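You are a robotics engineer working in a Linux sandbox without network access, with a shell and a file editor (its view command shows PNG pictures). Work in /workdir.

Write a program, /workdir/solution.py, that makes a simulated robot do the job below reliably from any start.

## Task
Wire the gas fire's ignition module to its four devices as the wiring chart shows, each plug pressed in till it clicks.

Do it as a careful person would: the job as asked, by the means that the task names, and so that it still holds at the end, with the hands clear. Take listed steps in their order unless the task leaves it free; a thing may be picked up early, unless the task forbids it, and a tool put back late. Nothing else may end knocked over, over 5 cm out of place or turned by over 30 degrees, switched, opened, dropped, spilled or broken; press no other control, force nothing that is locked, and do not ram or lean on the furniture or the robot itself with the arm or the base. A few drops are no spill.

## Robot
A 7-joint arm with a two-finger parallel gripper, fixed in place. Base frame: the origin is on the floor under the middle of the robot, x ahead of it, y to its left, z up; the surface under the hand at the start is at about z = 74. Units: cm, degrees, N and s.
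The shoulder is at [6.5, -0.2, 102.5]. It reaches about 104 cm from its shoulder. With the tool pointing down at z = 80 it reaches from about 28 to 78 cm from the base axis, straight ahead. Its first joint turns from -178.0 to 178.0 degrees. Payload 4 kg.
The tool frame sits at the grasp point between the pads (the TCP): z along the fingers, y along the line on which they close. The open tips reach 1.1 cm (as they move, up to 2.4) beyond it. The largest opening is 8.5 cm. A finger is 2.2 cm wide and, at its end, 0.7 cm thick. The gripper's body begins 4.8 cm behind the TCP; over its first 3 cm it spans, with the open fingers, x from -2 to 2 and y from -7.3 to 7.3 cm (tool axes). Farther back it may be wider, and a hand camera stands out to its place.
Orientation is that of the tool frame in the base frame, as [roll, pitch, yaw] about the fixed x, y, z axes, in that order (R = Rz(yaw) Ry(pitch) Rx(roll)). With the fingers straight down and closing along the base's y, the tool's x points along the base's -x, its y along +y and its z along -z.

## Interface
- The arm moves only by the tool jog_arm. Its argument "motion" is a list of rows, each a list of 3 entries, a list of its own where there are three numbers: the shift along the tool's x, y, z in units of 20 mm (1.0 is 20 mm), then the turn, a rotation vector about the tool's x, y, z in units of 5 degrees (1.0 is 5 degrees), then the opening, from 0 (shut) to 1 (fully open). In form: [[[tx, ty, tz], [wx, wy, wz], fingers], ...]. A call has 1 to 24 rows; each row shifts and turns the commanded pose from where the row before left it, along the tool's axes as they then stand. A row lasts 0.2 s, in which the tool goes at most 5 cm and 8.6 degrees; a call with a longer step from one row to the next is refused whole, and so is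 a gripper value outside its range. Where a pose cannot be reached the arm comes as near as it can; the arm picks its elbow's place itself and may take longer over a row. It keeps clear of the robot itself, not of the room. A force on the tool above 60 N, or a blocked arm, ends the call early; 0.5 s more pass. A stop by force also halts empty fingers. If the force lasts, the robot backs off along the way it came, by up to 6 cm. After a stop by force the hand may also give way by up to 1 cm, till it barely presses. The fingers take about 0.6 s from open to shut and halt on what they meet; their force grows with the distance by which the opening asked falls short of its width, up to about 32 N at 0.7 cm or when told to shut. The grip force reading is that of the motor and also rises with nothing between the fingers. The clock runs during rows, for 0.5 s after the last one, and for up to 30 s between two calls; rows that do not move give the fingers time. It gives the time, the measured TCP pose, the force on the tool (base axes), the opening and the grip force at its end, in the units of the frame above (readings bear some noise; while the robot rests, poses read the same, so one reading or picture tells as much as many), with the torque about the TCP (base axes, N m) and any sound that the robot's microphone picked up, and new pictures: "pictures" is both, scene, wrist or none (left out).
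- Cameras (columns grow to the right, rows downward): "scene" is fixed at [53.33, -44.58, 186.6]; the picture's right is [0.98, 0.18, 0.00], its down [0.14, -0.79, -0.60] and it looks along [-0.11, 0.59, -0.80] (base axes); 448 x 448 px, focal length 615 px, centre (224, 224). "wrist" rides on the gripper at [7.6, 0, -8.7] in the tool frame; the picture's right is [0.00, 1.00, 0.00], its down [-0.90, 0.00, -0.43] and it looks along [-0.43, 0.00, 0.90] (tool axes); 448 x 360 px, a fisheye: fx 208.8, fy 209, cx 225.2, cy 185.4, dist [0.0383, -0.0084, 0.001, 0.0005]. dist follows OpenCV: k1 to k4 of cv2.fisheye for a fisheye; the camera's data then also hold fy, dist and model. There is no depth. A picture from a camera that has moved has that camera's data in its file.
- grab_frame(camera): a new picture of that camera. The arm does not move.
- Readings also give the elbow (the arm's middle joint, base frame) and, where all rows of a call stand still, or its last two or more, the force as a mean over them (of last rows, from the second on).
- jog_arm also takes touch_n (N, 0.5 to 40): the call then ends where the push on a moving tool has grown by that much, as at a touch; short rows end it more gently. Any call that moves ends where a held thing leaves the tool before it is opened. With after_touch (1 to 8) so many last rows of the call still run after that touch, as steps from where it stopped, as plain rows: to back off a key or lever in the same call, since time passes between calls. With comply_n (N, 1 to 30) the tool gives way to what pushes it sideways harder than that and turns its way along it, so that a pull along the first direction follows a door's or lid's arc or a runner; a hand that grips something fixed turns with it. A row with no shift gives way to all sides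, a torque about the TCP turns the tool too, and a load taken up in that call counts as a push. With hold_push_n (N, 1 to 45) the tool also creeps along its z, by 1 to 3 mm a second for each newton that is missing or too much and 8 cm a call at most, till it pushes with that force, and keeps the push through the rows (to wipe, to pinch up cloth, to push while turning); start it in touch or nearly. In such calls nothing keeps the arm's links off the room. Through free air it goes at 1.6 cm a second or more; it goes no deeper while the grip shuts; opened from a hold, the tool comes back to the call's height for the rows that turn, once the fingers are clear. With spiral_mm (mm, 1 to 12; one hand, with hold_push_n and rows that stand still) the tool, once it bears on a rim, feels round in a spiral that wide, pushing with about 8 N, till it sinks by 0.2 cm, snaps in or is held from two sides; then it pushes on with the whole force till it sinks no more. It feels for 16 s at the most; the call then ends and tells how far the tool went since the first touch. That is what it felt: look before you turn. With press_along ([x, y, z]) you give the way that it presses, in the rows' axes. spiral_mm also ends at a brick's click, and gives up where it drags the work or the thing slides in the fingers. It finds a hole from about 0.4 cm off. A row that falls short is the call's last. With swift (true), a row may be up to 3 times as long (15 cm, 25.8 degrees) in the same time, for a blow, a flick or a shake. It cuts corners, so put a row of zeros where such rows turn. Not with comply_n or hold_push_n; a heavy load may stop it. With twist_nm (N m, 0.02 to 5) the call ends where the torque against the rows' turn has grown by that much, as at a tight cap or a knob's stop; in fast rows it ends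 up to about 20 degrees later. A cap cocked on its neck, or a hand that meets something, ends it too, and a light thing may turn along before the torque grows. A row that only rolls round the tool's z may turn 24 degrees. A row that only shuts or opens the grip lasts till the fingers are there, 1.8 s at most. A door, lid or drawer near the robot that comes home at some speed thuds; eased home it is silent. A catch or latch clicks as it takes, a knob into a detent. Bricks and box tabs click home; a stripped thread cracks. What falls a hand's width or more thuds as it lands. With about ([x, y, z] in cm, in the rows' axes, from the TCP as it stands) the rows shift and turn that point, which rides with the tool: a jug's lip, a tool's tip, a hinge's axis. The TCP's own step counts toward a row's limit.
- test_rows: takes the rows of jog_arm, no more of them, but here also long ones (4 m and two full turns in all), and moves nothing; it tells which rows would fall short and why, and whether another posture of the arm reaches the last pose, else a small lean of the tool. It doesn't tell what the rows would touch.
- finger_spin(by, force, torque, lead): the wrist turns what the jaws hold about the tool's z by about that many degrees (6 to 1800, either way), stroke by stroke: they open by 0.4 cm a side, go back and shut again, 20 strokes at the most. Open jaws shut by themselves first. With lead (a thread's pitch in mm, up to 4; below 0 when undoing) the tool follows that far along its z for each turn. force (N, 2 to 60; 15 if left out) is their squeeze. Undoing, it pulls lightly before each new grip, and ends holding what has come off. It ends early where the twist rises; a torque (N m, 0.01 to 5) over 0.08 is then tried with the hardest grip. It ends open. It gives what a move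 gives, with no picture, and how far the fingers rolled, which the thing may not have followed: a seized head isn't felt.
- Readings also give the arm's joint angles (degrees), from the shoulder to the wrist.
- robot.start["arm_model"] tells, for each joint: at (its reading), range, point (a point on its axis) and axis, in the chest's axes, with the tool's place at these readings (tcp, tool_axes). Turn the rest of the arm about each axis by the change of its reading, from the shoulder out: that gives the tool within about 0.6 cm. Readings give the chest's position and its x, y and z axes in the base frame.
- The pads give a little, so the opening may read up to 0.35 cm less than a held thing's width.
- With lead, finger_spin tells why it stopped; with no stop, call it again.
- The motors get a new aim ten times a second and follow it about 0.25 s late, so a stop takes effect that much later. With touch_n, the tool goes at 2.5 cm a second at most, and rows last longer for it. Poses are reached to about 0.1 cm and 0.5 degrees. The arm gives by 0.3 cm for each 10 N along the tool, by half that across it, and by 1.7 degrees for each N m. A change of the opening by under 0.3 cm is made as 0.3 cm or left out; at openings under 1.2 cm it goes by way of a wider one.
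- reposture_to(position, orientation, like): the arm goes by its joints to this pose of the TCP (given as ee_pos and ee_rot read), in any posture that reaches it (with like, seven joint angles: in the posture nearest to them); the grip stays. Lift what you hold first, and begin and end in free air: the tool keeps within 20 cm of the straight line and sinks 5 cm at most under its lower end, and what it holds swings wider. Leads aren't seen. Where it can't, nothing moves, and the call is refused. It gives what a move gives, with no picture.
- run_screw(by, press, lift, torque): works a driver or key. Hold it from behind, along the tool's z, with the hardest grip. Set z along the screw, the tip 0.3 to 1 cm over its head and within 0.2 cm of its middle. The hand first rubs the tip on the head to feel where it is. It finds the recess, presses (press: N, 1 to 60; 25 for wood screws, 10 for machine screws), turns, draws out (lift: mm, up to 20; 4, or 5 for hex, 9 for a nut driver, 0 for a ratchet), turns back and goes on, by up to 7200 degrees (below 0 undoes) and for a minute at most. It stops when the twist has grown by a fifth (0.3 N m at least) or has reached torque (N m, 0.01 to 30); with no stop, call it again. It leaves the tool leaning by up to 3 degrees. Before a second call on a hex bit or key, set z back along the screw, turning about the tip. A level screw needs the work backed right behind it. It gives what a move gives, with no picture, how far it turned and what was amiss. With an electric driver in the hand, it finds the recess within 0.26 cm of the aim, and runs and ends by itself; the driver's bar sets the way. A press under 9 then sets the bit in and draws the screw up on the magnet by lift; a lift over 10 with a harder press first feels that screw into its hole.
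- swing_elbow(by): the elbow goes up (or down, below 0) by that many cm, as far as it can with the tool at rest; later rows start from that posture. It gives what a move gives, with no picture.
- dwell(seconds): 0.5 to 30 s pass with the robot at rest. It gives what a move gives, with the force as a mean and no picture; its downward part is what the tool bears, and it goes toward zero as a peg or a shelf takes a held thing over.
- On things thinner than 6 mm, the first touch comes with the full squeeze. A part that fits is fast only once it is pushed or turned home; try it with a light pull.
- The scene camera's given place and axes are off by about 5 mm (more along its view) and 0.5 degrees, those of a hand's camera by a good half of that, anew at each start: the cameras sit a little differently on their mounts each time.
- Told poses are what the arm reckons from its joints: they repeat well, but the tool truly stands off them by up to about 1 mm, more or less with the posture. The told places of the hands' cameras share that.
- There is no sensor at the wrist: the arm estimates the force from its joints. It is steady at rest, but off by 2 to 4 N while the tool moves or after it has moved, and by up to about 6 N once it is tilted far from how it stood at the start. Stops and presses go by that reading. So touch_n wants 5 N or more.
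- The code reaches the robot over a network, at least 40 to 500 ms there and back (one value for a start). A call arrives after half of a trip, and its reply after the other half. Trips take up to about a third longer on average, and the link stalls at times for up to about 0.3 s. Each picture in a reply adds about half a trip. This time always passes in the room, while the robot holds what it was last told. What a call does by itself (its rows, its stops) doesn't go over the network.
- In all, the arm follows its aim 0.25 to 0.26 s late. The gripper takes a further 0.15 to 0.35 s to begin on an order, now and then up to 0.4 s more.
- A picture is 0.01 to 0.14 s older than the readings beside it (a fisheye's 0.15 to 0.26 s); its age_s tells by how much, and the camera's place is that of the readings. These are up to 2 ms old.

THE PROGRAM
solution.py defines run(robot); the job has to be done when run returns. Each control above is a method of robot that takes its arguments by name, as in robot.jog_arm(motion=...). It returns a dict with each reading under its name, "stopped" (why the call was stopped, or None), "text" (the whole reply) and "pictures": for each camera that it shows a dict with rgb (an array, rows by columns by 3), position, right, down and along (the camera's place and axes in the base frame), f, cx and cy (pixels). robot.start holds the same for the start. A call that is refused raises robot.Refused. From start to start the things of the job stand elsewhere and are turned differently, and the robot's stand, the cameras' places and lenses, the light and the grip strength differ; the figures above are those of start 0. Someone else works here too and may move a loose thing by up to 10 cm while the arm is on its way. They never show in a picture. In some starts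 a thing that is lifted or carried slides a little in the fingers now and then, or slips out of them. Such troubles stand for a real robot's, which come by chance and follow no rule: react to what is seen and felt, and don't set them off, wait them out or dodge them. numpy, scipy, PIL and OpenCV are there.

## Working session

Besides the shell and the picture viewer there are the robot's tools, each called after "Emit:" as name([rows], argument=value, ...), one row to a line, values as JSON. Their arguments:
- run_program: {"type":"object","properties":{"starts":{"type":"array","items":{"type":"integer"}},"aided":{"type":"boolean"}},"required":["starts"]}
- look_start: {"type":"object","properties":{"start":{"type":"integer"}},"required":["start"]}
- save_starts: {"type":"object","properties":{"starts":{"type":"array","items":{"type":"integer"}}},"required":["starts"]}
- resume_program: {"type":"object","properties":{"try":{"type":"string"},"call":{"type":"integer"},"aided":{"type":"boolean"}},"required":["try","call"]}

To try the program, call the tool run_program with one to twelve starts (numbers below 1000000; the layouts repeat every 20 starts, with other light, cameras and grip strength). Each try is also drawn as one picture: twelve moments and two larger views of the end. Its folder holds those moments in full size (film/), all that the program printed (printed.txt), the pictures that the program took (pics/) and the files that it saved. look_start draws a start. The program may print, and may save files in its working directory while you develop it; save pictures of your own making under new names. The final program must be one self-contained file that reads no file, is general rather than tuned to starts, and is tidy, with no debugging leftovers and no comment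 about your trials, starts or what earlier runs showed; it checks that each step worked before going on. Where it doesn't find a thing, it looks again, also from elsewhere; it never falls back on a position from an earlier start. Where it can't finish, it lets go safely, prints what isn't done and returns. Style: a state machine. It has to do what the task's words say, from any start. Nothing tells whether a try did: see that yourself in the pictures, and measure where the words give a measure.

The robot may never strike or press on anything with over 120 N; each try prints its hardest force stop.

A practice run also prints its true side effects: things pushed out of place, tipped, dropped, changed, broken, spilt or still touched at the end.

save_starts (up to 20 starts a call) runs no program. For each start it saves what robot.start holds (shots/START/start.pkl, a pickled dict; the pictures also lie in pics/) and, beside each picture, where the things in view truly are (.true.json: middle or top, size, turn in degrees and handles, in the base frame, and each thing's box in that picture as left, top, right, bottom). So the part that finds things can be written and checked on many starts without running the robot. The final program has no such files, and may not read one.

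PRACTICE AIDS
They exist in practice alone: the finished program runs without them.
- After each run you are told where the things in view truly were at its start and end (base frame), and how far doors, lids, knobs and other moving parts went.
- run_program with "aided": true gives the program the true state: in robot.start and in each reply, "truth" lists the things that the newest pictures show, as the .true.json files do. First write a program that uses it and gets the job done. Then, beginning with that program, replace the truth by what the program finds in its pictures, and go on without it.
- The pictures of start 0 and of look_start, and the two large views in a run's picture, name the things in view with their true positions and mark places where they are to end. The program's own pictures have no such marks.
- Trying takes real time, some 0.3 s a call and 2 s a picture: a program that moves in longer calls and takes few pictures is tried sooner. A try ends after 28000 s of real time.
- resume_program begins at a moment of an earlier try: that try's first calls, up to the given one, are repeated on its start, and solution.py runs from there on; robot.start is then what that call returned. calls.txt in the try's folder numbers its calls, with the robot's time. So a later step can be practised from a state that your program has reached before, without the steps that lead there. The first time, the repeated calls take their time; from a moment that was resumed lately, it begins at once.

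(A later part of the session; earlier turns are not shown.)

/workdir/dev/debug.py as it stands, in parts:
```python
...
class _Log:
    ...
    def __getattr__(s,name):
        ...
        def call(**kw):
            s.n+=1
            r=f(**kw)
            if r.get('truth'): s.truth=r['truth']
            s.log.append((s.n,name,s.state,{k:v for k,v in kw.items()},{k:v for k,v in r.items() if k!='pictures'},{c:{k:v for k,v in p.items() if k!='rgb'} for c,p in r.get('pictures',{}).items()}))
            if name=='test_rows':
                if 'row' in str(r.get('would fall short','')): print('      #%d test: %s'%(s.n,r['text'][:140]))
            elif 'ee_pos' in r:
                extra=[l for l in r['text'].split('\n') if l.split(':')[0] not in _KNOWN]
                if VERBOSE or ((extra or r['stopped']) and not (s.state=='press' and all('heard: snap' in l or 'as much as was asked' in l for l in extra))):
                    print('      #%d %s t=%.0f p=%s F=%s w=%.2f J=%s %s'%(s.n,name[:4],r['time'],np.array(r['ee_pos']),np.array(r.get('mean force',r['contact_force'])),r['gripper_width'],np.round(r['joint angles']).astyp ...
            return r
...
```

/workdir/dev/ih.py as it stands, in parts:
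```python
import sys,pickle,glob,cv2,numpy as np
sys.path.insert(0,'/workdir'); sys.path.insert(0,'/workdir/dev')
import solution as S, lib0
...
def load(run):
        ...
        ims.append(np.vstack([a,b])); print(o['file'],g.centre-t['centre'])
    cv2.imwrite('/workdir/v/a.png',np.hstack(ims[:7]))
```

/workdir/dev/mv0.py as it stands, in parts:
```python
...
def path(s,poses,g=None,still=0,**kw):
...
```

```bash
cd /workdir; sed -i "s/if l.split(':')\[0\] not in _KNOWN\]/if l.split(':')[0] not in _KNOWN and not l.startswith('stops so far')]/" dev/debug.py; for s in 0 1 3 4; do echo "=== $s"; grep -v "stops so far: [0-9]*$" runs/013_start$s/printed.txt | grep -v "heard: snap\|as much as was asked\|^END\|^\[survey" | cut -c1-200; done
```

```text
=== 0
  board [32.71 18.59 74.  ] 44.94 [-0.03 -0.35 -0.32] [-0.12  0.04 -0.34]
    t=39 filled [] covered [] h []
  SOCKET 6 try 1 g [ 16.69 -30.8    0.63] az-175 dip0 m0.88 | err [-0.02 -0.03  0.03] ang 1 tilt 90 cost 2.3
    pick tilt 0 open 3.0 cost 0.0 az -175; seat [ 16. -30.] az -120 straight -202 cost 1.3
    check_grip #24: w 1.32 reserve 0.13 face [ 1.5  -1.32 -0.01] true off [ 0.03 -0.02  0.07] tilt 90 
    check_grip #27: w 1.27 reserve 1.42 face [ 1.5  -1.35  0.02] true off [0.01 0.02 0.07] tilt 90 
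    check_grip #30: w 1.32 reserve 0.54 face [ 1.5  -1.32  0.05] true off [0.04 0.02 0.07] tilt 90 
    aim #33: w 1.32 reserve 0.50 face [ 1.5  -1.24  0.05] true off [0.14 0.12 0.01] tilt 1 lean -151
    press: -0.79/1 0.31/-3s 0.31/4 0.35/11 0.42/15 0.84/13! 0.84/21 0.85/28
    g [ 12.86 -19.43   0.55] az-54 dip1 m0.87 | err [ 0.04 -0.08 -0.04] ang 176 tilt 90
    t=125 filled [6] covered [] h []
  SOCKET 5 try 1 g [ 12.86 -19.31   0.63] az-53 dip0 m0.87 | err [-0.05  0.    0.03] ang 175 tilt 90 cost 2.1
    pick tilt 0 open 3.0 cost 0.0 az -53; seat [ 17.5 -22. ] az -60 straight 90 cost 1.5
    check_grip #60: w 1.27 reserve -0.99 face [ 1.5  -1.25  0.07] true off [0.1  0.05 0.07] tilt 90 
    check_grip #63: w 1.32 reserve 0.69 face [ 1.5  -1.33 -0.03] true off [ 0.06 -0.01  0.07] tilt 90 
    aim #68: w 1.32 reserve 0.67 face [ 1.5  -1.3  -0.04] true off [ 0.15 -0.    0.04] tilt 1 lean 84
    press: -0.78/0 0.31/0s 0.30/6 0.35/11 0.66/13 0.88/15! 0.89/20
    t=204 filled [5, 6] covered [] h []
  SOCKET 1 try 1 r [16.27  7.82  0.63] az180 dip0 m0.93 | err [0.   0.02 0.03] ang 0 tilt 90 cost 2.9
    pick tilt 0 open 3.0 cost 0.0 az 180; seat [20.5 10. ] az 105 straight 134 cost 0.9
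    check_grip #96: w 1.32 reserve 0.37 face [ 1.5  -1.31  0.  ] true off [-0.02  0.02  0.07] tilt 89 
    aim #100: w 1.32 reserve 0.28 face [ 1.51 -1.29 -0.01] true off [0.11 0.08 0.02] tilt 1 lean 119
    press: -0.80/2 0.41/8 0.61/11 0.89/12! 0.89/21 0.89/29
    r [14.5  -3.6   0.72] az-70 dip-2 m0.93 | err [-0.07  0.08  0.12] ang 32 tilt 90
    t=281 filled [1, 5, 6] covered [] h []
  SOCKET 2 try 1 r [14.48 -3.61  0.63] az-70 dip0 m0.90 | err [-0.08  0.06  0.03] ang 32 tilt 90 cost 0.9
    pick tilt 0 open 3.0 cost 0.0 az -70; seat [16. -4.] az -75 straight -90 cost 0.4
    check_grip #125: w 1.27 reserve 1.03 face [ 1.5  -1.37  0.  ] true off [0.08 0.02 0.07] tilt 90 
    aim #129: w 1.27 reserve 1.06 face [ 1.5  -1.39 -0.  ] true off [0.03 0.03 0.06] tilt 3 lean -66
    press: -0.82/1 0.33/-2s 0.34/5 0.38/12 0.48/16 0.91/15! 0.94/20 0.93/28
    t=346 filled [1, 2, 5, 6] covered [] h []
  SOCKET 0 try 1 b [16.45  2.96  0.63] az-165 dip0 m0.92 | err [-0.03 -0.    0.03] ang 1 tilt 90 cost 3.0
    pick tilt 0 open 3.0 cost 0.0 az -165; seat [22.  8.] az -90 straight 146 cost 2.3
    check_grip #157: w 1.32 reserve 0.85 face [ 1.5  -1.35  0.01] true off [0.   0.01 0.07] tilt 90 
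    aim #161: w 1.32 reserve 0.79 face [ 1.5  -1.28  0.07] true off [0.06 0.05 0.1 ] tilt 0 lean 140
    press: -0.85/1 0.34/1s 0.35/8 0.62/9 0.82/10! 0.87/18 0.87/23
    b [11.37 13.46  0.72] az-70 dip-2 m0.62 | err [-0.05  0.05  0.12] ang 178 tilt 90
    t=424 filled [0, 1, 2, 5, 6] covered [] h []
  SOCKET 3 try 1 b [11.35 13.48  0.63] az-70 dip0 m0.62 | err [-0.07  0.05  0.03] ang 180 tilt 90 cost 2.2
    pick tilt -12 open 3.0 cost 0.5 az -70; seat [19. 10.] az -45 straight -90 cost 1.2
      #183 jog_ t=440 p=[35.79 36.47 78.4 ] F=[-11.3  -6.8   0.4] w=1.32 J=[ 44  49  -1  85  -9  60 -39] stops so far: 1 | stopped in row 8: the arm was blocked; the commanded pose is now the measured
set_down: stopped in row 8: the arm was blocked; the commanded pose is now the measured one
[recover] #183
      #186 jog_ t=447 p=[33.34 35.29 90.31] F=[ -8.8  -1.7 -14.1] w=8.40 J=[ 51  29   0  96  -2  58 -51] stops so far: 2 | stopped in row 6: the arm was blocked; the commanded pose is now the measured
    b [13.57 11.62  0.7 ] az-70 dip-2 m0.88 | err [0.01 0.   0.1 ] ang 178 tilt 90
    MISSED red plug [-3.69  5.67  1.8 ] -72.0 47
    t=458 filled [0, 2, 5, 6] covered [] h []
  SOCKET 3 try 2 b [13.54 11.66  0.63] az-70 dip0 m0.91 | err [-0.04  0.    0.03] ang 180 tilt 90 cost 1.6
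    pick tilt 0 open 3.0 cost 0.0 az -70; seat [19. 10.] az -45 straight -90 cost 1.1
    check_grip #201: w 1.27 reserve -0.04 face [-0.22 -2.88 -0.03] true off [-1.45 -0.05  1.51] tilt 90 
check_grip: the plug is not in the jaws
[recover] #201
    b [17.09 11.92  0.67] az-54 dip-2 m0.89 | err [-0.01 -0.    0.07] ang 178 tilt 90
    t=503 filled [0, 2, 5, 6] covered [] h []
  SOCKET 3 try 3 b [17.05 11.94  0.63] az-54 dip0 m0.91 | err [-0.05 -0.02  0.03] ang 180 tilt 90 cost 1.5
    pick tilt 0 open 3.0 cost 0.0 az -54; seat [19. 10.] az -45 straight -90 cost 0.9
    check_grip #219: w 1.27 reserve -0.99 face [ 1.5  -1.28  0.01] true off [0.12 0.02 0.07] tilt 90 
    check_grip #222: w 1.27 reserve 0.94 face [ 1.5  -1.37  0.01] true off [ 0.05 -0.    0.07] tilt 90 
    aim #225: w 1.27 reserve 1.02 face [ 1.5  -1.42  0.04] true off [0.05 0.08 0.12] tilt 4 lean -14
    press: -0.80/2 0.07/1s 0.06/8 0.06/16 -0.18/-1 -0.88/-3 -0.77/-1 0.03/-0s 0.02/7 0.03/15 -0.18/-1 -0.80/-3 0.22/1s 0.23/5 0.41/9 0.49/13 0.68/15 0.93/16! 0.95/24
    MISSED red plug [-3.69  5.67  1.8 ] -72.0 47
    t=596 filled [0, 2, 3, 5, 6] covered [] h [('b', 0.1, 4)]
  SOCKET 7 try 1 y [12.4  36.11  0.63] az180 dip0 m0.92 | err [0.09 0.11 0.03] ang 0 tilt 90 cost 7.5
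    pick tilt 0 open 3.0 cost 1.0 az 180; seat [16. 34.] az 120 straight -104 cost 4.7
      #264 jog_ t=626 p=[20.29 53.87 76.76] F=[0.7 0.7 0. ] w=1.60 J=[ 50  57 -32  80  16  50  85] stops so far: 2 | stopped in row 4: the held thing left the tool; the commanded pose is now the measu
lean_back: stopped in row 4: the held thing left the tool; the commanded pose is now the measured one
[recover] #264
    MISSED red plug [-3.69  5.67  1.8 ] -72.0 47
    t=646 filled [0, 2, 3, 5, 6] covered [] h [('b', 0.1, 4)]
  SOCKET 7 try 2 y [16.19 33.97  0.63] az144 dip0 m0.92 | err [ 0.08 -0.03  0.03] ang 0 tilt 90 cost 7.1
    pick tilt 0 open 3.0 cost 1.0 az 144; seat [20.5 28. ] az 75 straight -104 cost 4.4
    check_grip #283: w 1.32 reserve 0.64 face [ 1.5  -1.39  0.02] true off [ 0.06 -0.02  0.07] tilt 90 
    aim #287: w 1.32 reserve 0.58 face [ 1.5  -1.31  0.01] true off [0.12 0.02 0.06] tilt 1 lean -109
    press: -0.85/-0 0.30/-1s 0.30/4 0.31/9 0.39/13 0.48/18 0.87/16! 0.88/22 0.88/29
    MISSED red plug [-3.76  5.74  1.8 ] -73.0 47
    t=725 filled [0, 2, 3, 5, 6, 7] covered [] h [('b', 0.1, 4)]
  SOCKET 4 try 1 y [12.45  2.44  0.84] az61 dip4 m0.85 | err [ 0.   -0.09  0.05] ang 2 tilt 84 cost 4.5
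    pick tilt 0 open 3.0 cost 0.0 az 61; seat [17.5 -6. ] az 60 straight 90 cost 4.1
    check_grip #315: w 1.27 reserve 1.40 face [ 1.5  -1.44  0.04] true off [0.01 0.04 0.07] tilt 90 
    check_grip #318: w 1.32 reserve 1.56 face [ 1.5  -1.41  0.12] true off [-0.03  0.06  0.07] tilt 90 
    check_grip #321: w 1.32 reserve 0.57 face [ 1.5  -1.38  0.08] true off [-0.02 -0.    0.07] tilt 90 
    aim #324: w 1.32 reserve 0.52 face [ 1.5  -1.35  0.08] true off [0.08 0.04 0.07] tilt 1 lean 1
    press: -0.74/0 0.39/-1s 0.40/7 0.51/12 0.77/11! 0.90/15 0.90/22
    MISSED red plug [-3.76  5.74  1.8 ] -73.0 47
    t=796 filled [0, 2, 3, 4, 5, 6, 7] covered [] h [('b', 0.1, 4)]
no plug to take
Not done: the red plug is not in the battery holder socket.
RESULT filled 7 tries [1, 1, 1, 1, 1, 3, 2, 1] real 942
=== 1
  board [39.86 18.56 74.  ] 44.91 [-0.11  0.04 -0.36] [-0.07  0.29  0.19]
    t=37 filled [] covered [] h []
  SOCKET 6 try 1 g [ 18.13 -20.04   0.63] az179 dip0 m0.86 | err [ 0.05 -0.04  0.03] ang 0 tilt 90 cost 2.8
    pick tilt 0 open 3.0 cost 0.0 az -181; seat [ 11.5 -20. ] az -135 straight -224 cost 2.2
    check_grip #24: w 1.33 reserve 0.96 face [ 1.5  -1.33  0.1 ] true off [-0.    0.02  0.07] tilt 90 
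    check_grip #27: w 1.33 reserve 0.42 face [ 1.5  -1.32  0.05] true off [0.   0.01 0.07] tilt 90 
    aim #30: w 1.28 reserve 0.42 face [ 1.49 -1.31  0.14] true off [0.07 0.1  0.04] tilt 1 lean -168
    press: -0.87/0 0.37/-0s 0.37/7 0.41/11 0.51/17 0.91/14! 0.93/20 0.94/26
    t=116 filled [6] covered [] h []
  SOCKET 5 try 1 g [ 16.77 -29.98   0.63] az-63 dip0 m0.94 | err [ 0.01 -0.03  0.03] ang 4 tilt 90 cost 2.5
    pick tilt 0 open 3.0 cost 0.0 az -63; seat [ 17.5 -28. ] az -60 straight 90 cost 1.6
    check_grip #58: w 1.33 reserve 0.99 face [ 1.5  -1.34  0.02] true off [-0.02  0.04  0.07] tilt 90 
    aim #62: w 1.28 reserve 0.84 face [ 1.5  -1.32  0.07] true off [0.14 0.08 0.08] tilt 1 lean 88
    press: -0.84/-1 0.30/-3s 0.29/3 0.33/9 0.41/13 0.84/9! 0.84/16 0.86/22
    t=183 filled [5, 6] covered [] h []
  SOCKET 1 try 1 r [ 20.67 -13.22   0.63] az-179 dip0 m0.96 | err [ 0.03 -0.01  0.03] ang 0 tilt 90 cost 4.0
    pick tilt 0 open 3.0 cost 0.0 az -179; seat [ 23.5 -12. ] az -105 straight -217 cost 3.0
    check_grip #90: w 1.33 reserve 0.45 face [ 1.5  -1.33  0.03] true off [0.01 0.03 0.07] tilt 90 
    aim #93: w 1.33 reserve 0.44 face [ 1.5  -1.33  0.09] true off [-0.04  0.11 -0.03] tilt 1 lean -116
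    press: -0.84/-0 0.19/-3s 0.25/4 0.40/8 0.47/14 0.78/14 0.95/17! 0.95/25
    r [14.82  1.92  0.63] az-64 dip-2 m0.95 | err [ 0.01 -0.02  0.04] ang 178 tilt 90
    t=261 filled [1, 5, 6] covered [] h []
  SOCKET 2 try 1 r [14.8   1.91  0.63] az-64 dip0 m0.95 | err [-0.   -0.04  0.03] ang 180 tilt 90 cost 0.8
    pick tilt 0 open 3.0 cost 0.0 az -64; seat [17.5 -0. ] az -60 straight -90 cost 0.3
    check_grip #121: w 1.28 reserve 0.10 face [ 1.5  -1.33  0.04] true off [0.04 0.03 0.07] tilt 90 
    check_grip #124: w 1.33 reserve 0.93 face [ 1.5  -1.39  0.02] true off [-0.08  0.04  0.07] tilt 90 
    aim #127: w 1.28 reserve 0.95 face [ 1.5  -1.46  0.  ] true off [0.01 0.03 0.06] tilt 6 lean -67
    press: -0.85/-2 0.02/0s 0.03/7 0.03/13 -0.14/-0 -0.82/-1 0.03/-2s 0.05/4 0.05/10 0.05/17 0.10/0 -0.81/-2 0.43/-1s 0.42/4 0.50/9 0.57/14 0.91/13! 0.94/19 0.96/26
    t=344 filled [1, 2, 5, 6] covered [] h [('r', 0.1, 3)]
  SOCKET 0 try 1 b [18.02  7.4   0.63] az-159 dip0 m0.94 | err [ 0.11 -0.08  0.03] ang 0 tilt 90 cost 3.0
    pick tilt 0 open 3.0 cost 0.0 az -159; seat [19. 10.] az -105 straight -199 cost 2.3
    check_grip #166: w 1.28 reserve 1.38 face [ 1.5  -1.35  0.05] true off [ 0.04 -0.02  0.07] tilt 90 
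    check_grip #169: w 1.33 reserve 1.27 face [ 1.5  -1.35  0.08] true off [0.02 0.01 0.07] tilt 90 
    aim #172: w 1.33 reserve 1.06 face [ 0.91 -1.34  0.12] true off [ 0.22  0.13 -0.01] tilt 1 lean -102
    press: -0.84/1 -0.15/-0s -0.15/6 -0.17/13 -0.19/0 -0.73/-1 -0.18/0s -0.18/7 -0.17/14 -0.15/0 -0.88/-3 -0.72/-2 -0.13/-1s -0.13/5 -0.13/11 -0.18/0 -0.83/0 -0.16/0s -0.14/8 -0.14/15 -0.19/-0 -0.77/0
    t=450 filled [0, 1, 2, 5, 6] covered [] h [('r', 0.1, 1)]
  SOCKET 3 try 1 b [10.82 19.43  0.63] az-48 dip0 m0.92 | err [ 0.01 -0.04  0.03] ang 2 tilt 90 cost 2.1
    pick tilt 0 open 3.0 cost 0.1 az -48; seat [19. 10.] az -45 straight -90 cost 1.5
    check_grip #221: w 1.33 reserve -0.18 face [ 1.5  -1.28  0.03] true off [-0.04  0.02  0.07] tilt 90 
    check_grip #224: w 1.33 reserve 0.96 face [ 1.5  -1.35 -0.  ] true off [0.01 0.05 0.07] tilt 90 
    aim #227: w 1.33 reserve 0.87 face [ 1.5  -1.39  0.01] true off [-0.03  0.05  0.02] tilt 1 lean -13
    press: -0.82/-3 0.38/-2s 0.38/4 0.50/8 0.80/9! 0.94/10 0.94/18
    t=519 filled [0, 1, 2, 3, 5, 6] covered [] h [('r', 0.1, 1), ('b', 0.1, 2)]
  SOCKET 7 try 1 y [21.99 32.63  0.63] az154 dip0 m0.93 | err [ 0.21 -0.01  0.03] ang 1 tilt 90 cost 7.1
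    pick tilt 0 open 3.0 cost 1.0 az 154; seat [25. 28.] az 90 straight -111 cost 4.3
    check_grip #255: w 1.33 reserve 0.63 face [ 1.5  -1.36 -0.08] true off [ 0.11 -0.02  0.07] tilt 90 
    aim #259: w 1.33 reserve 0.66 face [ 1.49 -1.31 -0.16] true off [ 0.06 -0.19 -0.04] tilt 1 lean -109
    press: -0.78/-2 0.29/-1s 0.30/1 0.32/6 0.43/11 0.51/14 0.92/12! 0.93/17 0.93/23
    t=595 filled [0, 1, 2, 3, 5, 6, 7] covered [] h [('r', 0.1, 1), ('b', 0.1, 2)]
  SOCKET 4 try 1 y [12.54  2.58  0.81] az62 dip7 m0.88 | err [ 0.13 -0.16  0.01] ang 1 tilt 83 cost 4.4
    pick tilt 0 open 3.0 cost 0.0 az 62; seat [17.5 -6. ] az 60 straight 90 cost 4.0
    check_grip #287: w 1.33 reserve 0.73 face [ 1.5  -1.37 -0.06] true off [ 0.12 -0.04  0.07] tilt 90 
    aim #290: w 1.33 reserve 0.74 face [ 1.5  -1.37 -0.01] true off [0.01 0.04 0.04] tilt 1 lean 3
    press: -0.77/-2 0.30/-2s 0.31/2 0.38/8 0.49/13 0.80/13 0.95/14! 0.95/21
    t=653 filled [0, 1, 2, 3, 4, 6, 7] covered [5] h [('r', 0.1, 1), ('b', 0.1, 2)]
no plug to take
Not done: the green plug is not in the module VALVE socket.
RESULT filled 7 tries [1, 1, 1, 1, 1, 1, 1, 1] real 836
=== 3
  board [ 31.28 -25.07  74.  ] -0.07 [ 0.01 -0.02  0.35] [-0.29  0.07  0.11]
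    t=36 filled [] covered [] h []
  SOCKET 6 try 1 g [ 25.01 -10.27   0.63] az-156 dip0 m0.93 | err [ 0.08 -0.07  0.03] ang 0 tilt 90 cost 1.9
    pick tilt 0 open 3.0 cost 0.0 az -156; seat [ 14.5 -16. ] az -120 straight -193 cost 1.1
    check_grip #25: w 1.28 reserve 0.84 face [ 1.5  -1.15  0.01] true off [-0.01 -0.06  0.27] tilt 81 
    aim #28: w 1.32 reserve 0.75 face [ 1.51 -1.64  0.07] true off [0.04 0.08 0.21] tilt 9 lean -192
    press: -0.78/-3 0.17/-2s 0.25/3 0.29/9 0.34/14 0.44/19 0.48/24 0.88/22! 0.96/26 1.05/29 1.18/32
    t=106 filled [6] covered [] h []
  SOCKET 5 try 1 g [ 24.46 -22.39   0.63] az-21 dip0 m0.95 | err [ 0.01 -0.09  0.03] ang 0 tilt 90 cost 2.2
    pick tilt 0 open 3.0 cost 0.0 az -21; seat [ 23.5 -20. ] az -15 straight 90 cost 1.3
    check_grip #59: w 1.32 reserve 0.64 face [ 1.5  -1.33 -0.06] true off [ 0.06 -0.02  0.07] tilt 90 
    aim #62: w 1.28 reserve 0.62 face [ 1.5  -1.31 -0.  ] true off [ 0.05 -0.02  0.09] tilt 0 lean 76
    press: -0.79/-1 0.37/-2s 0.37/5 0.47/9 0.85/8! 0.89/14 0.89/19 0.88/26
    t=167 filled [5, 6] covered [] h []
  SOCKET 1 try 1 r [23.8  -1.74  0.63] az151 dip-0 m0.94 | err [-0.02 -0.14  0.03] ang 1 tilt 90 cost 4.7
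    pick tilt 0 open 3.0 cost 0.0 az 151; seat [25. -2.] az 75 straight 126 cost 2.1
    check_grip #91: w 1.32 reserve 0.43 face [ 1.5  -1.44 -0.02] true off [ 0.12 -0.02  0.07] tilt 90 
    aim #94: w 1.32 reserve 0.45 face [ 1.5  -1.35 -0.04] true off [ 0.09 -0.01 -0.01] tilt 0 lean 66
    press: -0.76/-0 -0.77/-1 0.40/-1s 0.40/5 0.53/12 0.80/11! 0.95/17 0.95/25
    r [ 14.24 -10.08   0.61] az-63 dip-1 m0.93 | err [0.01 0.03 0.02] ang 113 tilt 90
    t=240 filled [1, 5, 6] covered [] h []
  SOCKET 2 try 1 r [ 14.24 -10.08   0.63] az-62 dip0 m0.93 | err [0.01 0.04 0.03] ang 113 tilt 90 cost 2.6
    pick tilt 0 open 3.0 cost 0.0 az -62; seat [20.5  4. ] az -75 straight -90 cost 2.0
    check_grip #122: w 0.24 reserve -0.05 face None true off [ 1.26 -0.22 -2.46] tilt 90 
check_grip: the plug is not in the jaws
[recover] #122
    r [21.17  1.64  0.8 ] az-69 dip2 m0.93 | err [-0.05  0.05 -0.  ] ang 142 tilt 87
    t=284 filled [1, 5, 6] covered [] h []
  SOCKET 2 try 2 r [21.18  1.64  0.63] az-69 dip0 m0.93 | err [-0.03  0.05 -0.17] ang 142 tilt 87 cost 1.3
    pick tilt 0 open 3.0 cost 0.0 az -69; seat [20.5  4. ] az -75 straight -90 cost 0.6
    check_grip #141: w 0.60 reserve -0.08 face None true off [ 1.06 -0.12 -1.94] tilt 90 
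check_grip: the plug is not in the jaws
[recover] #141
    r [21.21  1.93  0.72] az-61 dip-0 m0.93 | err [-0.01  0.03  0.02] ang 147 tilt 88
    t=321 filled [1, 5, 6] covered [] h []
  SOCKET 2 try 3 r [21.22  1.97  0.63] az-61 dip0 m0.94 | err [ 0.01  0.07 -0.07] ang 147 tilt 88 cost 1.4
    pick tilt 0 open 3.0 cost 0.0 az -61; seat [20.5  4. ] az -75 straight -90 cost 0.7
    check_grip #159: w 0.64 reserve -0.09 face [ 3.46  0.59 -0.16] true off [ 0.85 -0.13 -1.94] tilt 90 
check_grip: the plug is not in the jaws
[recover] #159
    r [20.94  2.25  0.88] az-67 dip-0 m0.94 | err [-0.08 -0.05  0.08] ang 39 tilt 86
    t=367 filled [1, 5, 6] covered [] h []
  SOCKET 0 try 1 b [16.57  0.02  0.63] az-175 dip0 m0.93 | err [ 0.05 -0.07 -0.07] ang 2 tilt 92 cost 4.9
    pick tilt 0 open 3.0 cost 0.0 az -175; seat [14.5  2. ] az -120 straight -214 cost 4.1
    check_grip #180: w 1.32 reserve 0.64 face [ 1.5  -1.26 -0.02] true off [-0.05  0.01  0.17] tilt 86 
    aim #183: w 1.32 reserve 0.56 face [ 1.5  -1.24  0.01] true off [-0.01  0.03  0.07] tilt 4 lean -103
    press: -0.77/0 0.41/-1s 0.40/5 0.50/11 0.59/18 0.91/17! 0.95/24
    r [22.22  3.16  0.7 ] az-54 dip2 m0.95 | err [ 0.01 -0.03  0.  ] ang 90 tilt 88
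    b [11.27 13.5   1.02] az-58 dip10 m0.91 | err [-0.03  0.02 -0.18] ang 159 tilt 80
    t=431 filled [0, 1, 5, 6] covered [] h [('b', 0.1, 4)]
  SOCKET 3 try 1 b [11.26 13.5   1.02] az-58 dip12 m0.91 | err [-0.04  0.02 -0.18] ang 157 tilt 80 cost 2.1
    pick tilt 0 open 3.0 cost 0.0 az -58; seat [16. 14.] az -75 straight -90 cost 1.6
    check_grip #210: w 1.32 reserve 0.39 face [ 1.5  -1.29 -0.05] true off [-0.04  0.02  0.07] tilt 90 
    aim #214: w 1.32 reserve 0.32 face [ 1.5  -1.34 -0.14] true off [ 0.12 -0.02  0.05] tilt 0 lean -12
    press: -0.74/-0 0.32/-2s 0.32/4 0.36/10 0.47/15 0.80/15! 0.88/20 0.89/26
    r [22.23  3.14  0.7 ] az-53 dip1 m0.95 | err [ 0.01 -0.05  0.  ] ang 89 tilt 88
    t=487 filled [0, 1, 3, 5, 6] covered [] h [('b', 0.1, 2)]
  SOCKET 7 try 1 y [16.17 33.26  0.63] az161 dip-0 m0.92 | err [ 0.09 -0.03  0.03] ang 0 tilt 90 cost 7.1
    pick tilt 0 open 3.0 cost 1.0 az 161; seat [20.5 28. ] az 90 straight -105 cost 4.3
    check_grip #242: w 1.32 reserve 0.16 face [ 1.5  -1.56  0.02] true off [0.09 0.07 0.07] tilt 90 
    check_grip #245: w 1.32 reserve 1.13 face [ 1.5  -1.39 -0.05] true off [ 0.11 -0.    0.07] tilt 90 
    aim #249: w 1.32 reserve 1.11 face [ 1.5  -1.38 -0.03] true off [ 0.11 -0.03  0.  ] tilt 1 lean -114
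    press: -0.82/1 0.22/1s 0.22/7 0.30/10 0.35/14 0.40/16 0.47/20 0.92/18! 0.91/24 0.92/27
    t=563 filled [0, 1, 3, 5, 6, 7] covered [] h [('b', 0.1, 2), ('y', 0.1, 2)]
  SOCKET 4 try 1 y [11.08  3.78  0.83] az62 dip9 m0.89 | err [-0.03 -0.1  -0.07] ang 1 tilt 81 cost 4.6
    pick tilt 0 open 3.0 cost 0.0 az 62; seat [17.5 -6. ] az 60 straight 90 cost 4.2
    check_grip #278: w 1.32 reserve 0.64 face [ 1.5  -1.35 -0.02] true off [0.09 0.04 0.07] tilt 90 
    aim #281: w 1.32 reserve 0.65 face [ 1.5  -1.34 -0.  ] true off [ 0.1   0.05 -0.06] tilt 1 lean 6
    press: -0.75/0 0.34/-0s 0.35/6 0.44/11 0.62/13 0.88/12! 0.91/19 0.92/24
    t=615 filled [0, 1, 3, 4, 5, 6, 7] covered [] h [('b', 0.1, 2), ('y', 0.1, 1)]
Not done: the red plug is not in the module BATTERY socket.
RESULT filled 7 tries [1, 1, 1, 3, 1, 1, 1, 1] real 790
=== 4
  board [32.63 18.65 74.01] 45.06 [-0.17 -0.05  0.38] [0.14 0.11 0.03]
    t=36 filled [] covered [] h []
  SOCKET 6 try 1 g [ 16.66 -21.74   0.63] az-144 dip0 m0.86 | err [-0.12  0.19  0.04] ang 1 tilt 90 cost 1.7
    pick tilt 0 open 3.0 cost 0.0 az -144; seat [ 14.5 -26. ] az -120 straight -217 cost 1.1
    check_grip #24: w 1.31 reserve 0.89 face [ 1.5  -1.29 -0.09] true off [0.1  0.01 0.06] tilt 90 
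    aim #27: w 1.28 reserve 0.92 face [ 1.5  -1.36 -0.1 ] true off [ 0.09 -0.06  0.06] tilt 3 lean -151
    press: -0.77/-0 0.27/-0s 0.26/3 0.31/11 0.43/15 0.75/15! 0.83/19 0.83/26
    t=105 filled [6] covered [] h []
  SOCKET 5 try 1 g [ 20.01 -28.36   0.63] az-51 dip0 m0.94 | err [-0.17  0.09  0.04] ang 3 tilt 90 cost 2.5
    pick tilt 0 open 3.0 cost 0.0 az -51; seat [ 17.5 -28. ] az -60 straight 90 cost 1.6
    check_grip #54: w 1.28 reserve 0.81 face [ 1.5  -1.33  0.03] true off [0.17 0.05 0.06] tilt 90 
    aim #59: w 1.31 reserve 0.90 face [ 1.5  -1.36  0.07] true off [0.07 0.06 0.06] tilt 1 lean 85
    press: -0.80/-1 0.37/4 0.53/10 0.81/10 0.93/13! 0.95/21
    t=173 filled [5, 6] covered [] h [('g', 0.1, 3)]
  SOCKET 1 try 1 r [21.7   1.61  0.63] az-180 dip0 m0.95 | err [-0.08  0.15  0.04] ang 1 tilt 90 cost 4.8
    pick tilt 0 open 3.0 cost 0.0 az 180; seat [16. 14.] az 120 straight 134 cost 1.5
    check_grip #86: w 1.31 reserve 0.45 face [ 1.5  -1.35 -0.01] true off [-0.03  0.04  0.06] tilt 90 
    aim #89: w 1.31 reserve 0.38 face [ 1.5  -1.37 -0.01] true off [ 0.01 -0.01 -0.  ] tilt 1 lean 119
    press: -0.88/-1 0.36/0s 0.36/6 0.44/12 0.55/17 0.90/15! 0.94/23 0.95/31
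    r [19.99 -8.28  1.08] az-55 dip12 m0.95 | err [-0.09  0.05 -0.11] ang 18 tilt 79
    t=249 filled [1, 5, 6] covered [] h [('g', 0.1, 3)]
  SOCKET 2 try 1 r [19.96 -8.26  1.12] az-55 dip12 m0.95 | err [-0.12  0.05 -0.07] ang 19 tilt 79 cost 2.8
    pick tilt 0 open 3.0 cost 0.2 az -55; seat [13. -4.] az -105 straight -90 cost 2.0
    check_grip #116: w 1.31 reserve 0.94 face [ 1.5  -1.24  0.01] true off [ 0.09 -0.01  0.16] tilt 85 
    aim #119: w 1.31 reserve 1.01 face [ 1.49 -1.53  0.08] true off [0.01 0.13 0.19] tilt 5 lean -104
    press: -0.83/-1 0.17/1s 0.24/7 0.41/10 0.47/15 0.54/20 0.92/19! 0.94/26
    t=312 filled [1, 2, 5, 6] covered [] h [('r', 0.1, 1), ('r', 0.1, 3), ('g', 0.1, 3)]
  SOCKET 0 try 1 b [20.86  4.88  0.63] az169 dip0 m0.94 | err [-0.09  0.07  0.04] ang 0 tilt 90 cost 2.6
    pick tilt 0 open 3.0 cost 0.0 az 169; seat [16. 14.] az 120 straight 123 cost 1.2
    check_grip #148: w 1.28 reserve 0.27 face [ 1.5  -1.32 -0.04] true off [-0.13  0.02  0.06] tilt 90 
    aim #151: w 1.28 reserve 0.16 face [ 1.5  -1.32  0.04] true off [0.07 0.13 0.04] tilt 3 lean 125
    press: -0.79/-0 0.09/-3s 0.16/3 0.30/5 0.42/11 0.53/15 0.91/15! 0.90/22
    t=382 filled [0, 1, 2, 5, 6] covered [] h [('r', 0.1, 1), ('r', 0.1, 3), ('g', 0.1, 3)]
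  SOCKET 3 try 1 b [12.15  3.51  0.63] az-77 dip0 m0.67 | err [-0.18  0.03  0.04] ang 11 tilt 90 cost 1.7
    pick tilt 0 open 3.0 cost 0.0 az -77; seat [17.5  8. ] az -75 straight -90 cost 1.3
    check_grip #178: w 1.28 reserve 0.96 face [ 1.5  -1.33 -0.03] true off [0.17 0.01 0.06] tilt 90 
      #181 jog_ t=409 p=[29.97 23.57 86.71] F=[ -9.3   4.2 -13. ] w=1.31 J=[36 41 -2 93 -8 79 -4] stops so far: 1 | stopped in row 2: the arm was blocked; the commanded pose is now the measured one
carry: stopped in row 2: the arm was blocked; the commanded pose is now the measured one
[recover] #181
set_down: the plug landed on something
[recover] #185
    b [18.08  8.25  1.21] az-82 dip24 m0.96 | err [-0.14  0.08 -0.08] ang 129 tilt 63
    t=436 filled [0, 1, 2, 5, 6] covered [] h [('r', 0.2, 4), ('r', 0.2, 4), ('g', 0.1, 3)]
  SOCKET 3 try 2 b [18.08  8.24  1.21] az-81 dip26 m0.96 | err [-0.14  0.08 -0.08] ang 127 tilt 63 cost 1.5
    pick tilt 0 open 3.0 cost 0.0 az -81; seat [17.5  8. ] az -75 straight -90 cost 0.9
    check_grip #203: w 1.31 reserve 1.10 face [ 1.5  -1.19 -0.02] true off [0.01 0.06 0.26] tilt 80 
    aim #207: w 1.31 reserve 1.21 face [ 1.51 -1.37  0.  ] true off [ 0.02 -0.1   0.13] tilt 10 lean -14
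    press: -0.78/-1 0.03/0s 0.04/7 0.04/14 -0.26/-2 -0.75/-2 0.21/-2s 0.25/6 0.26/10 0.29/17 0.36/22 0.44/29 0.55/32 1.44/19 1.75/17! 1.77/24 1.79/31
    t=507 filled [0, 1, 2, 3, 5, 6] covered [] h [('r', 0.2, 2), ('r', 0.2, 2), ('b', 0.1, 4), ('g', 0.1, 3)]
  SOCKET 7 try 1 y [23.   10.69  0.63] az-174 dip0 m0.92 | err [-0.1   0.08  0.04] ang 0 tilt 90 cost 4.8
    pick tilt 0 open 3.0 cost 0.0 az -174; seat [ 16. -12.] az -120 straight -116 cost 1.8
    check_grip #244: w 1.31 reserve 0.82 face [ 1.5  -1.31 -0.02] true off [0.11 0.02 0.06] tilt 90 
    aim #248: w 1.31 reserve 0.81 face [ 1.5  -1.31 -0.09] true off [ 0.18 -0.13  0.05] tilt 0 lean -116
    press: -0.87/-0 -0.75/1 0.24/-2s 0.24/4 0.24/10 0.32/14 0.42/17 0.84/14! 0.85/20 0.86/26
    y [12.02 -0.15  0.87] az77 dip-1 m0.87 | err [-0.08 -0.05  0.17] ang 90 tilt 89
    t=584 filled [0, 1, 2, 3, 5, 6, 7] covered [] h [('r', 0.2, 2), ('r', 0.2, 2), ('b', 0.1, 4), ('g', 0.1, 3)]
  SOCKET 4 try 1 y [12.03 -0.13  0.63] az77 dip-0 m0.84 | err [-0.08 -0.02 -0.06] ang 90 tilt 89 cost 4.3
    pick tilt 0 open 3.0 cost 0.0 az 77; seat [17.5 -6. ] az 60 straight 90 cost 3.9
    check_grip #277: w 1.31 reserve 1.07 face [ 1.5  -1.34  0.04] true off [-0.05  0.02  0.06] tilt 88 
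    aim #280: w 1.31 reserve 0.98 face [ 1.5  -1.34  0.04] true off [-0.   -0.13  0.14] tilt 2 lean 1
    press: -0.73/-2 0.29/-1s 0.29/3 0.36/9 0.44/14 0.52/19 0.92/17! 0.92/25
    t=640 filled [0, 1, 2, 3, 4, 5, 6, 7] covered [] h [('r', 0.2, 2), ('r', 0.2, 2), ('b', 0.1, 4), ('y', 0.1, 2), ('g', 0.1, 2)]
RESULT filled 8 tries [1, 1, 1, 1, 1, 2, 1, 1] real 812
```

View /workdir/runs/013_start0/film.png

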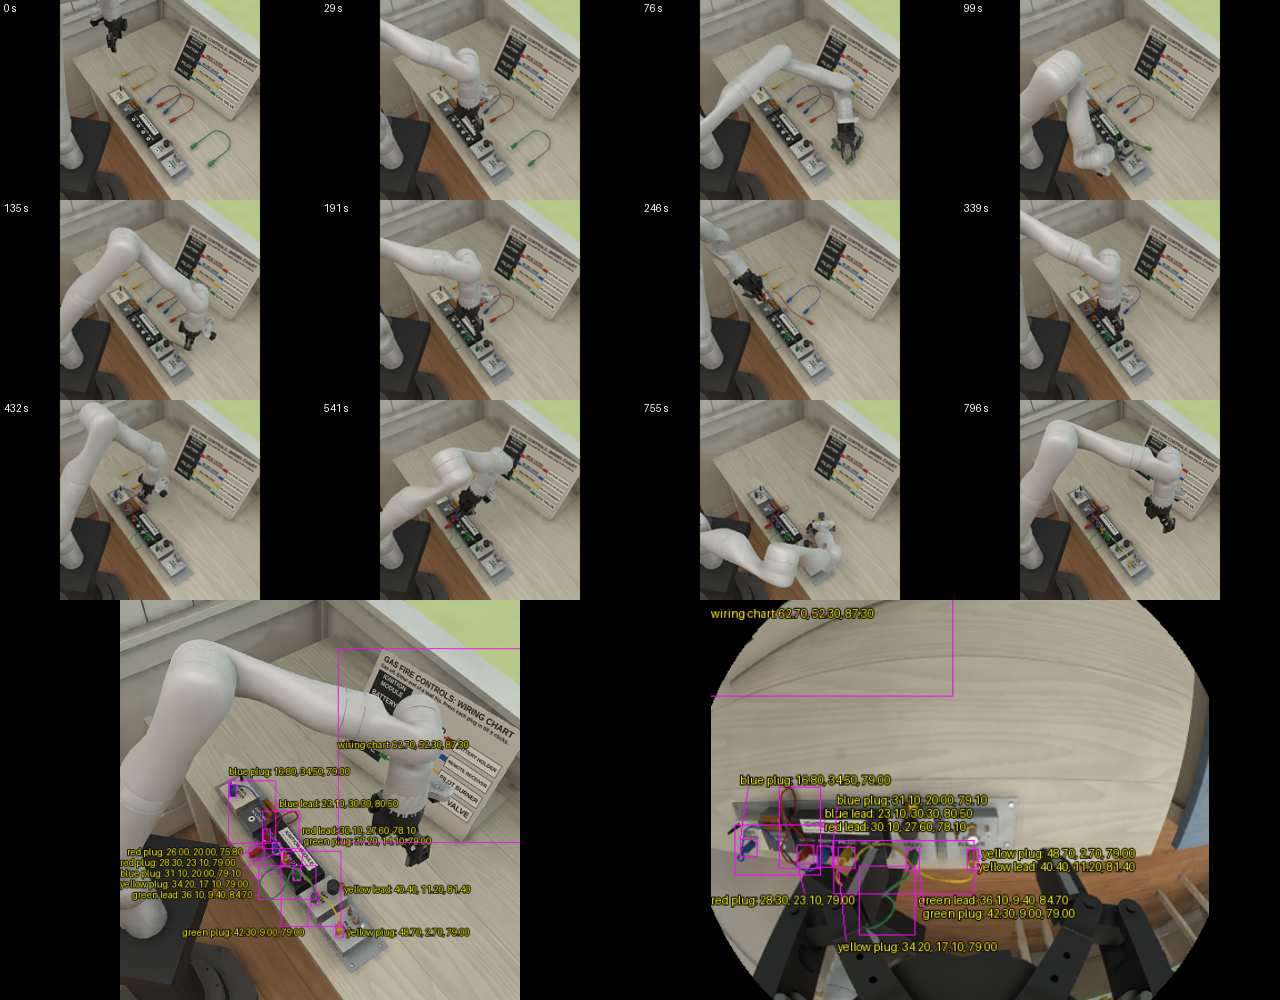

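```bash
cd /workdir && cat > dev/sv.py <<'E'
# usage: sv.py RUNFOLDER:callno ... -> sheet of the wrist pictures just before those calls
import sys; sys.path.insert(0,'/workdir/dev')
import ih,cv2,numpy as np
rows=[]
for a in sys.argv[1:]:
    f,n,*c=a.split(':'); c=int(c[0]) if c else 3
    D,out=ih.load(f); sel=[o for o in out if o['n']<=int(n)][-c:]
    ims=[]
    for o in sel:
        im=cv2.resize(o['pic']['rgb'][20:320,40:410,::-1],None,fx=1.6,fy=1.6,interpolation=cv2.INTER_CUBIC)
        cv2.putText(im,f"{f} #{o['n']} {o['state']}",(5,20),0,.6,(0,0,255),2); ims.append(im)
    while len(ims)%3: ims.append(ims[0]*0)
    rows+=[np.hstack(ims[k:k+3]) for k in range(0,len(ims),3)]
cv2.imwrite('/workdir/v/a.png',np.vstack(rows))
E
python3 dev/sv.py 013_start0:180:6 013_start4:178:6
```

```text
(no output)
```

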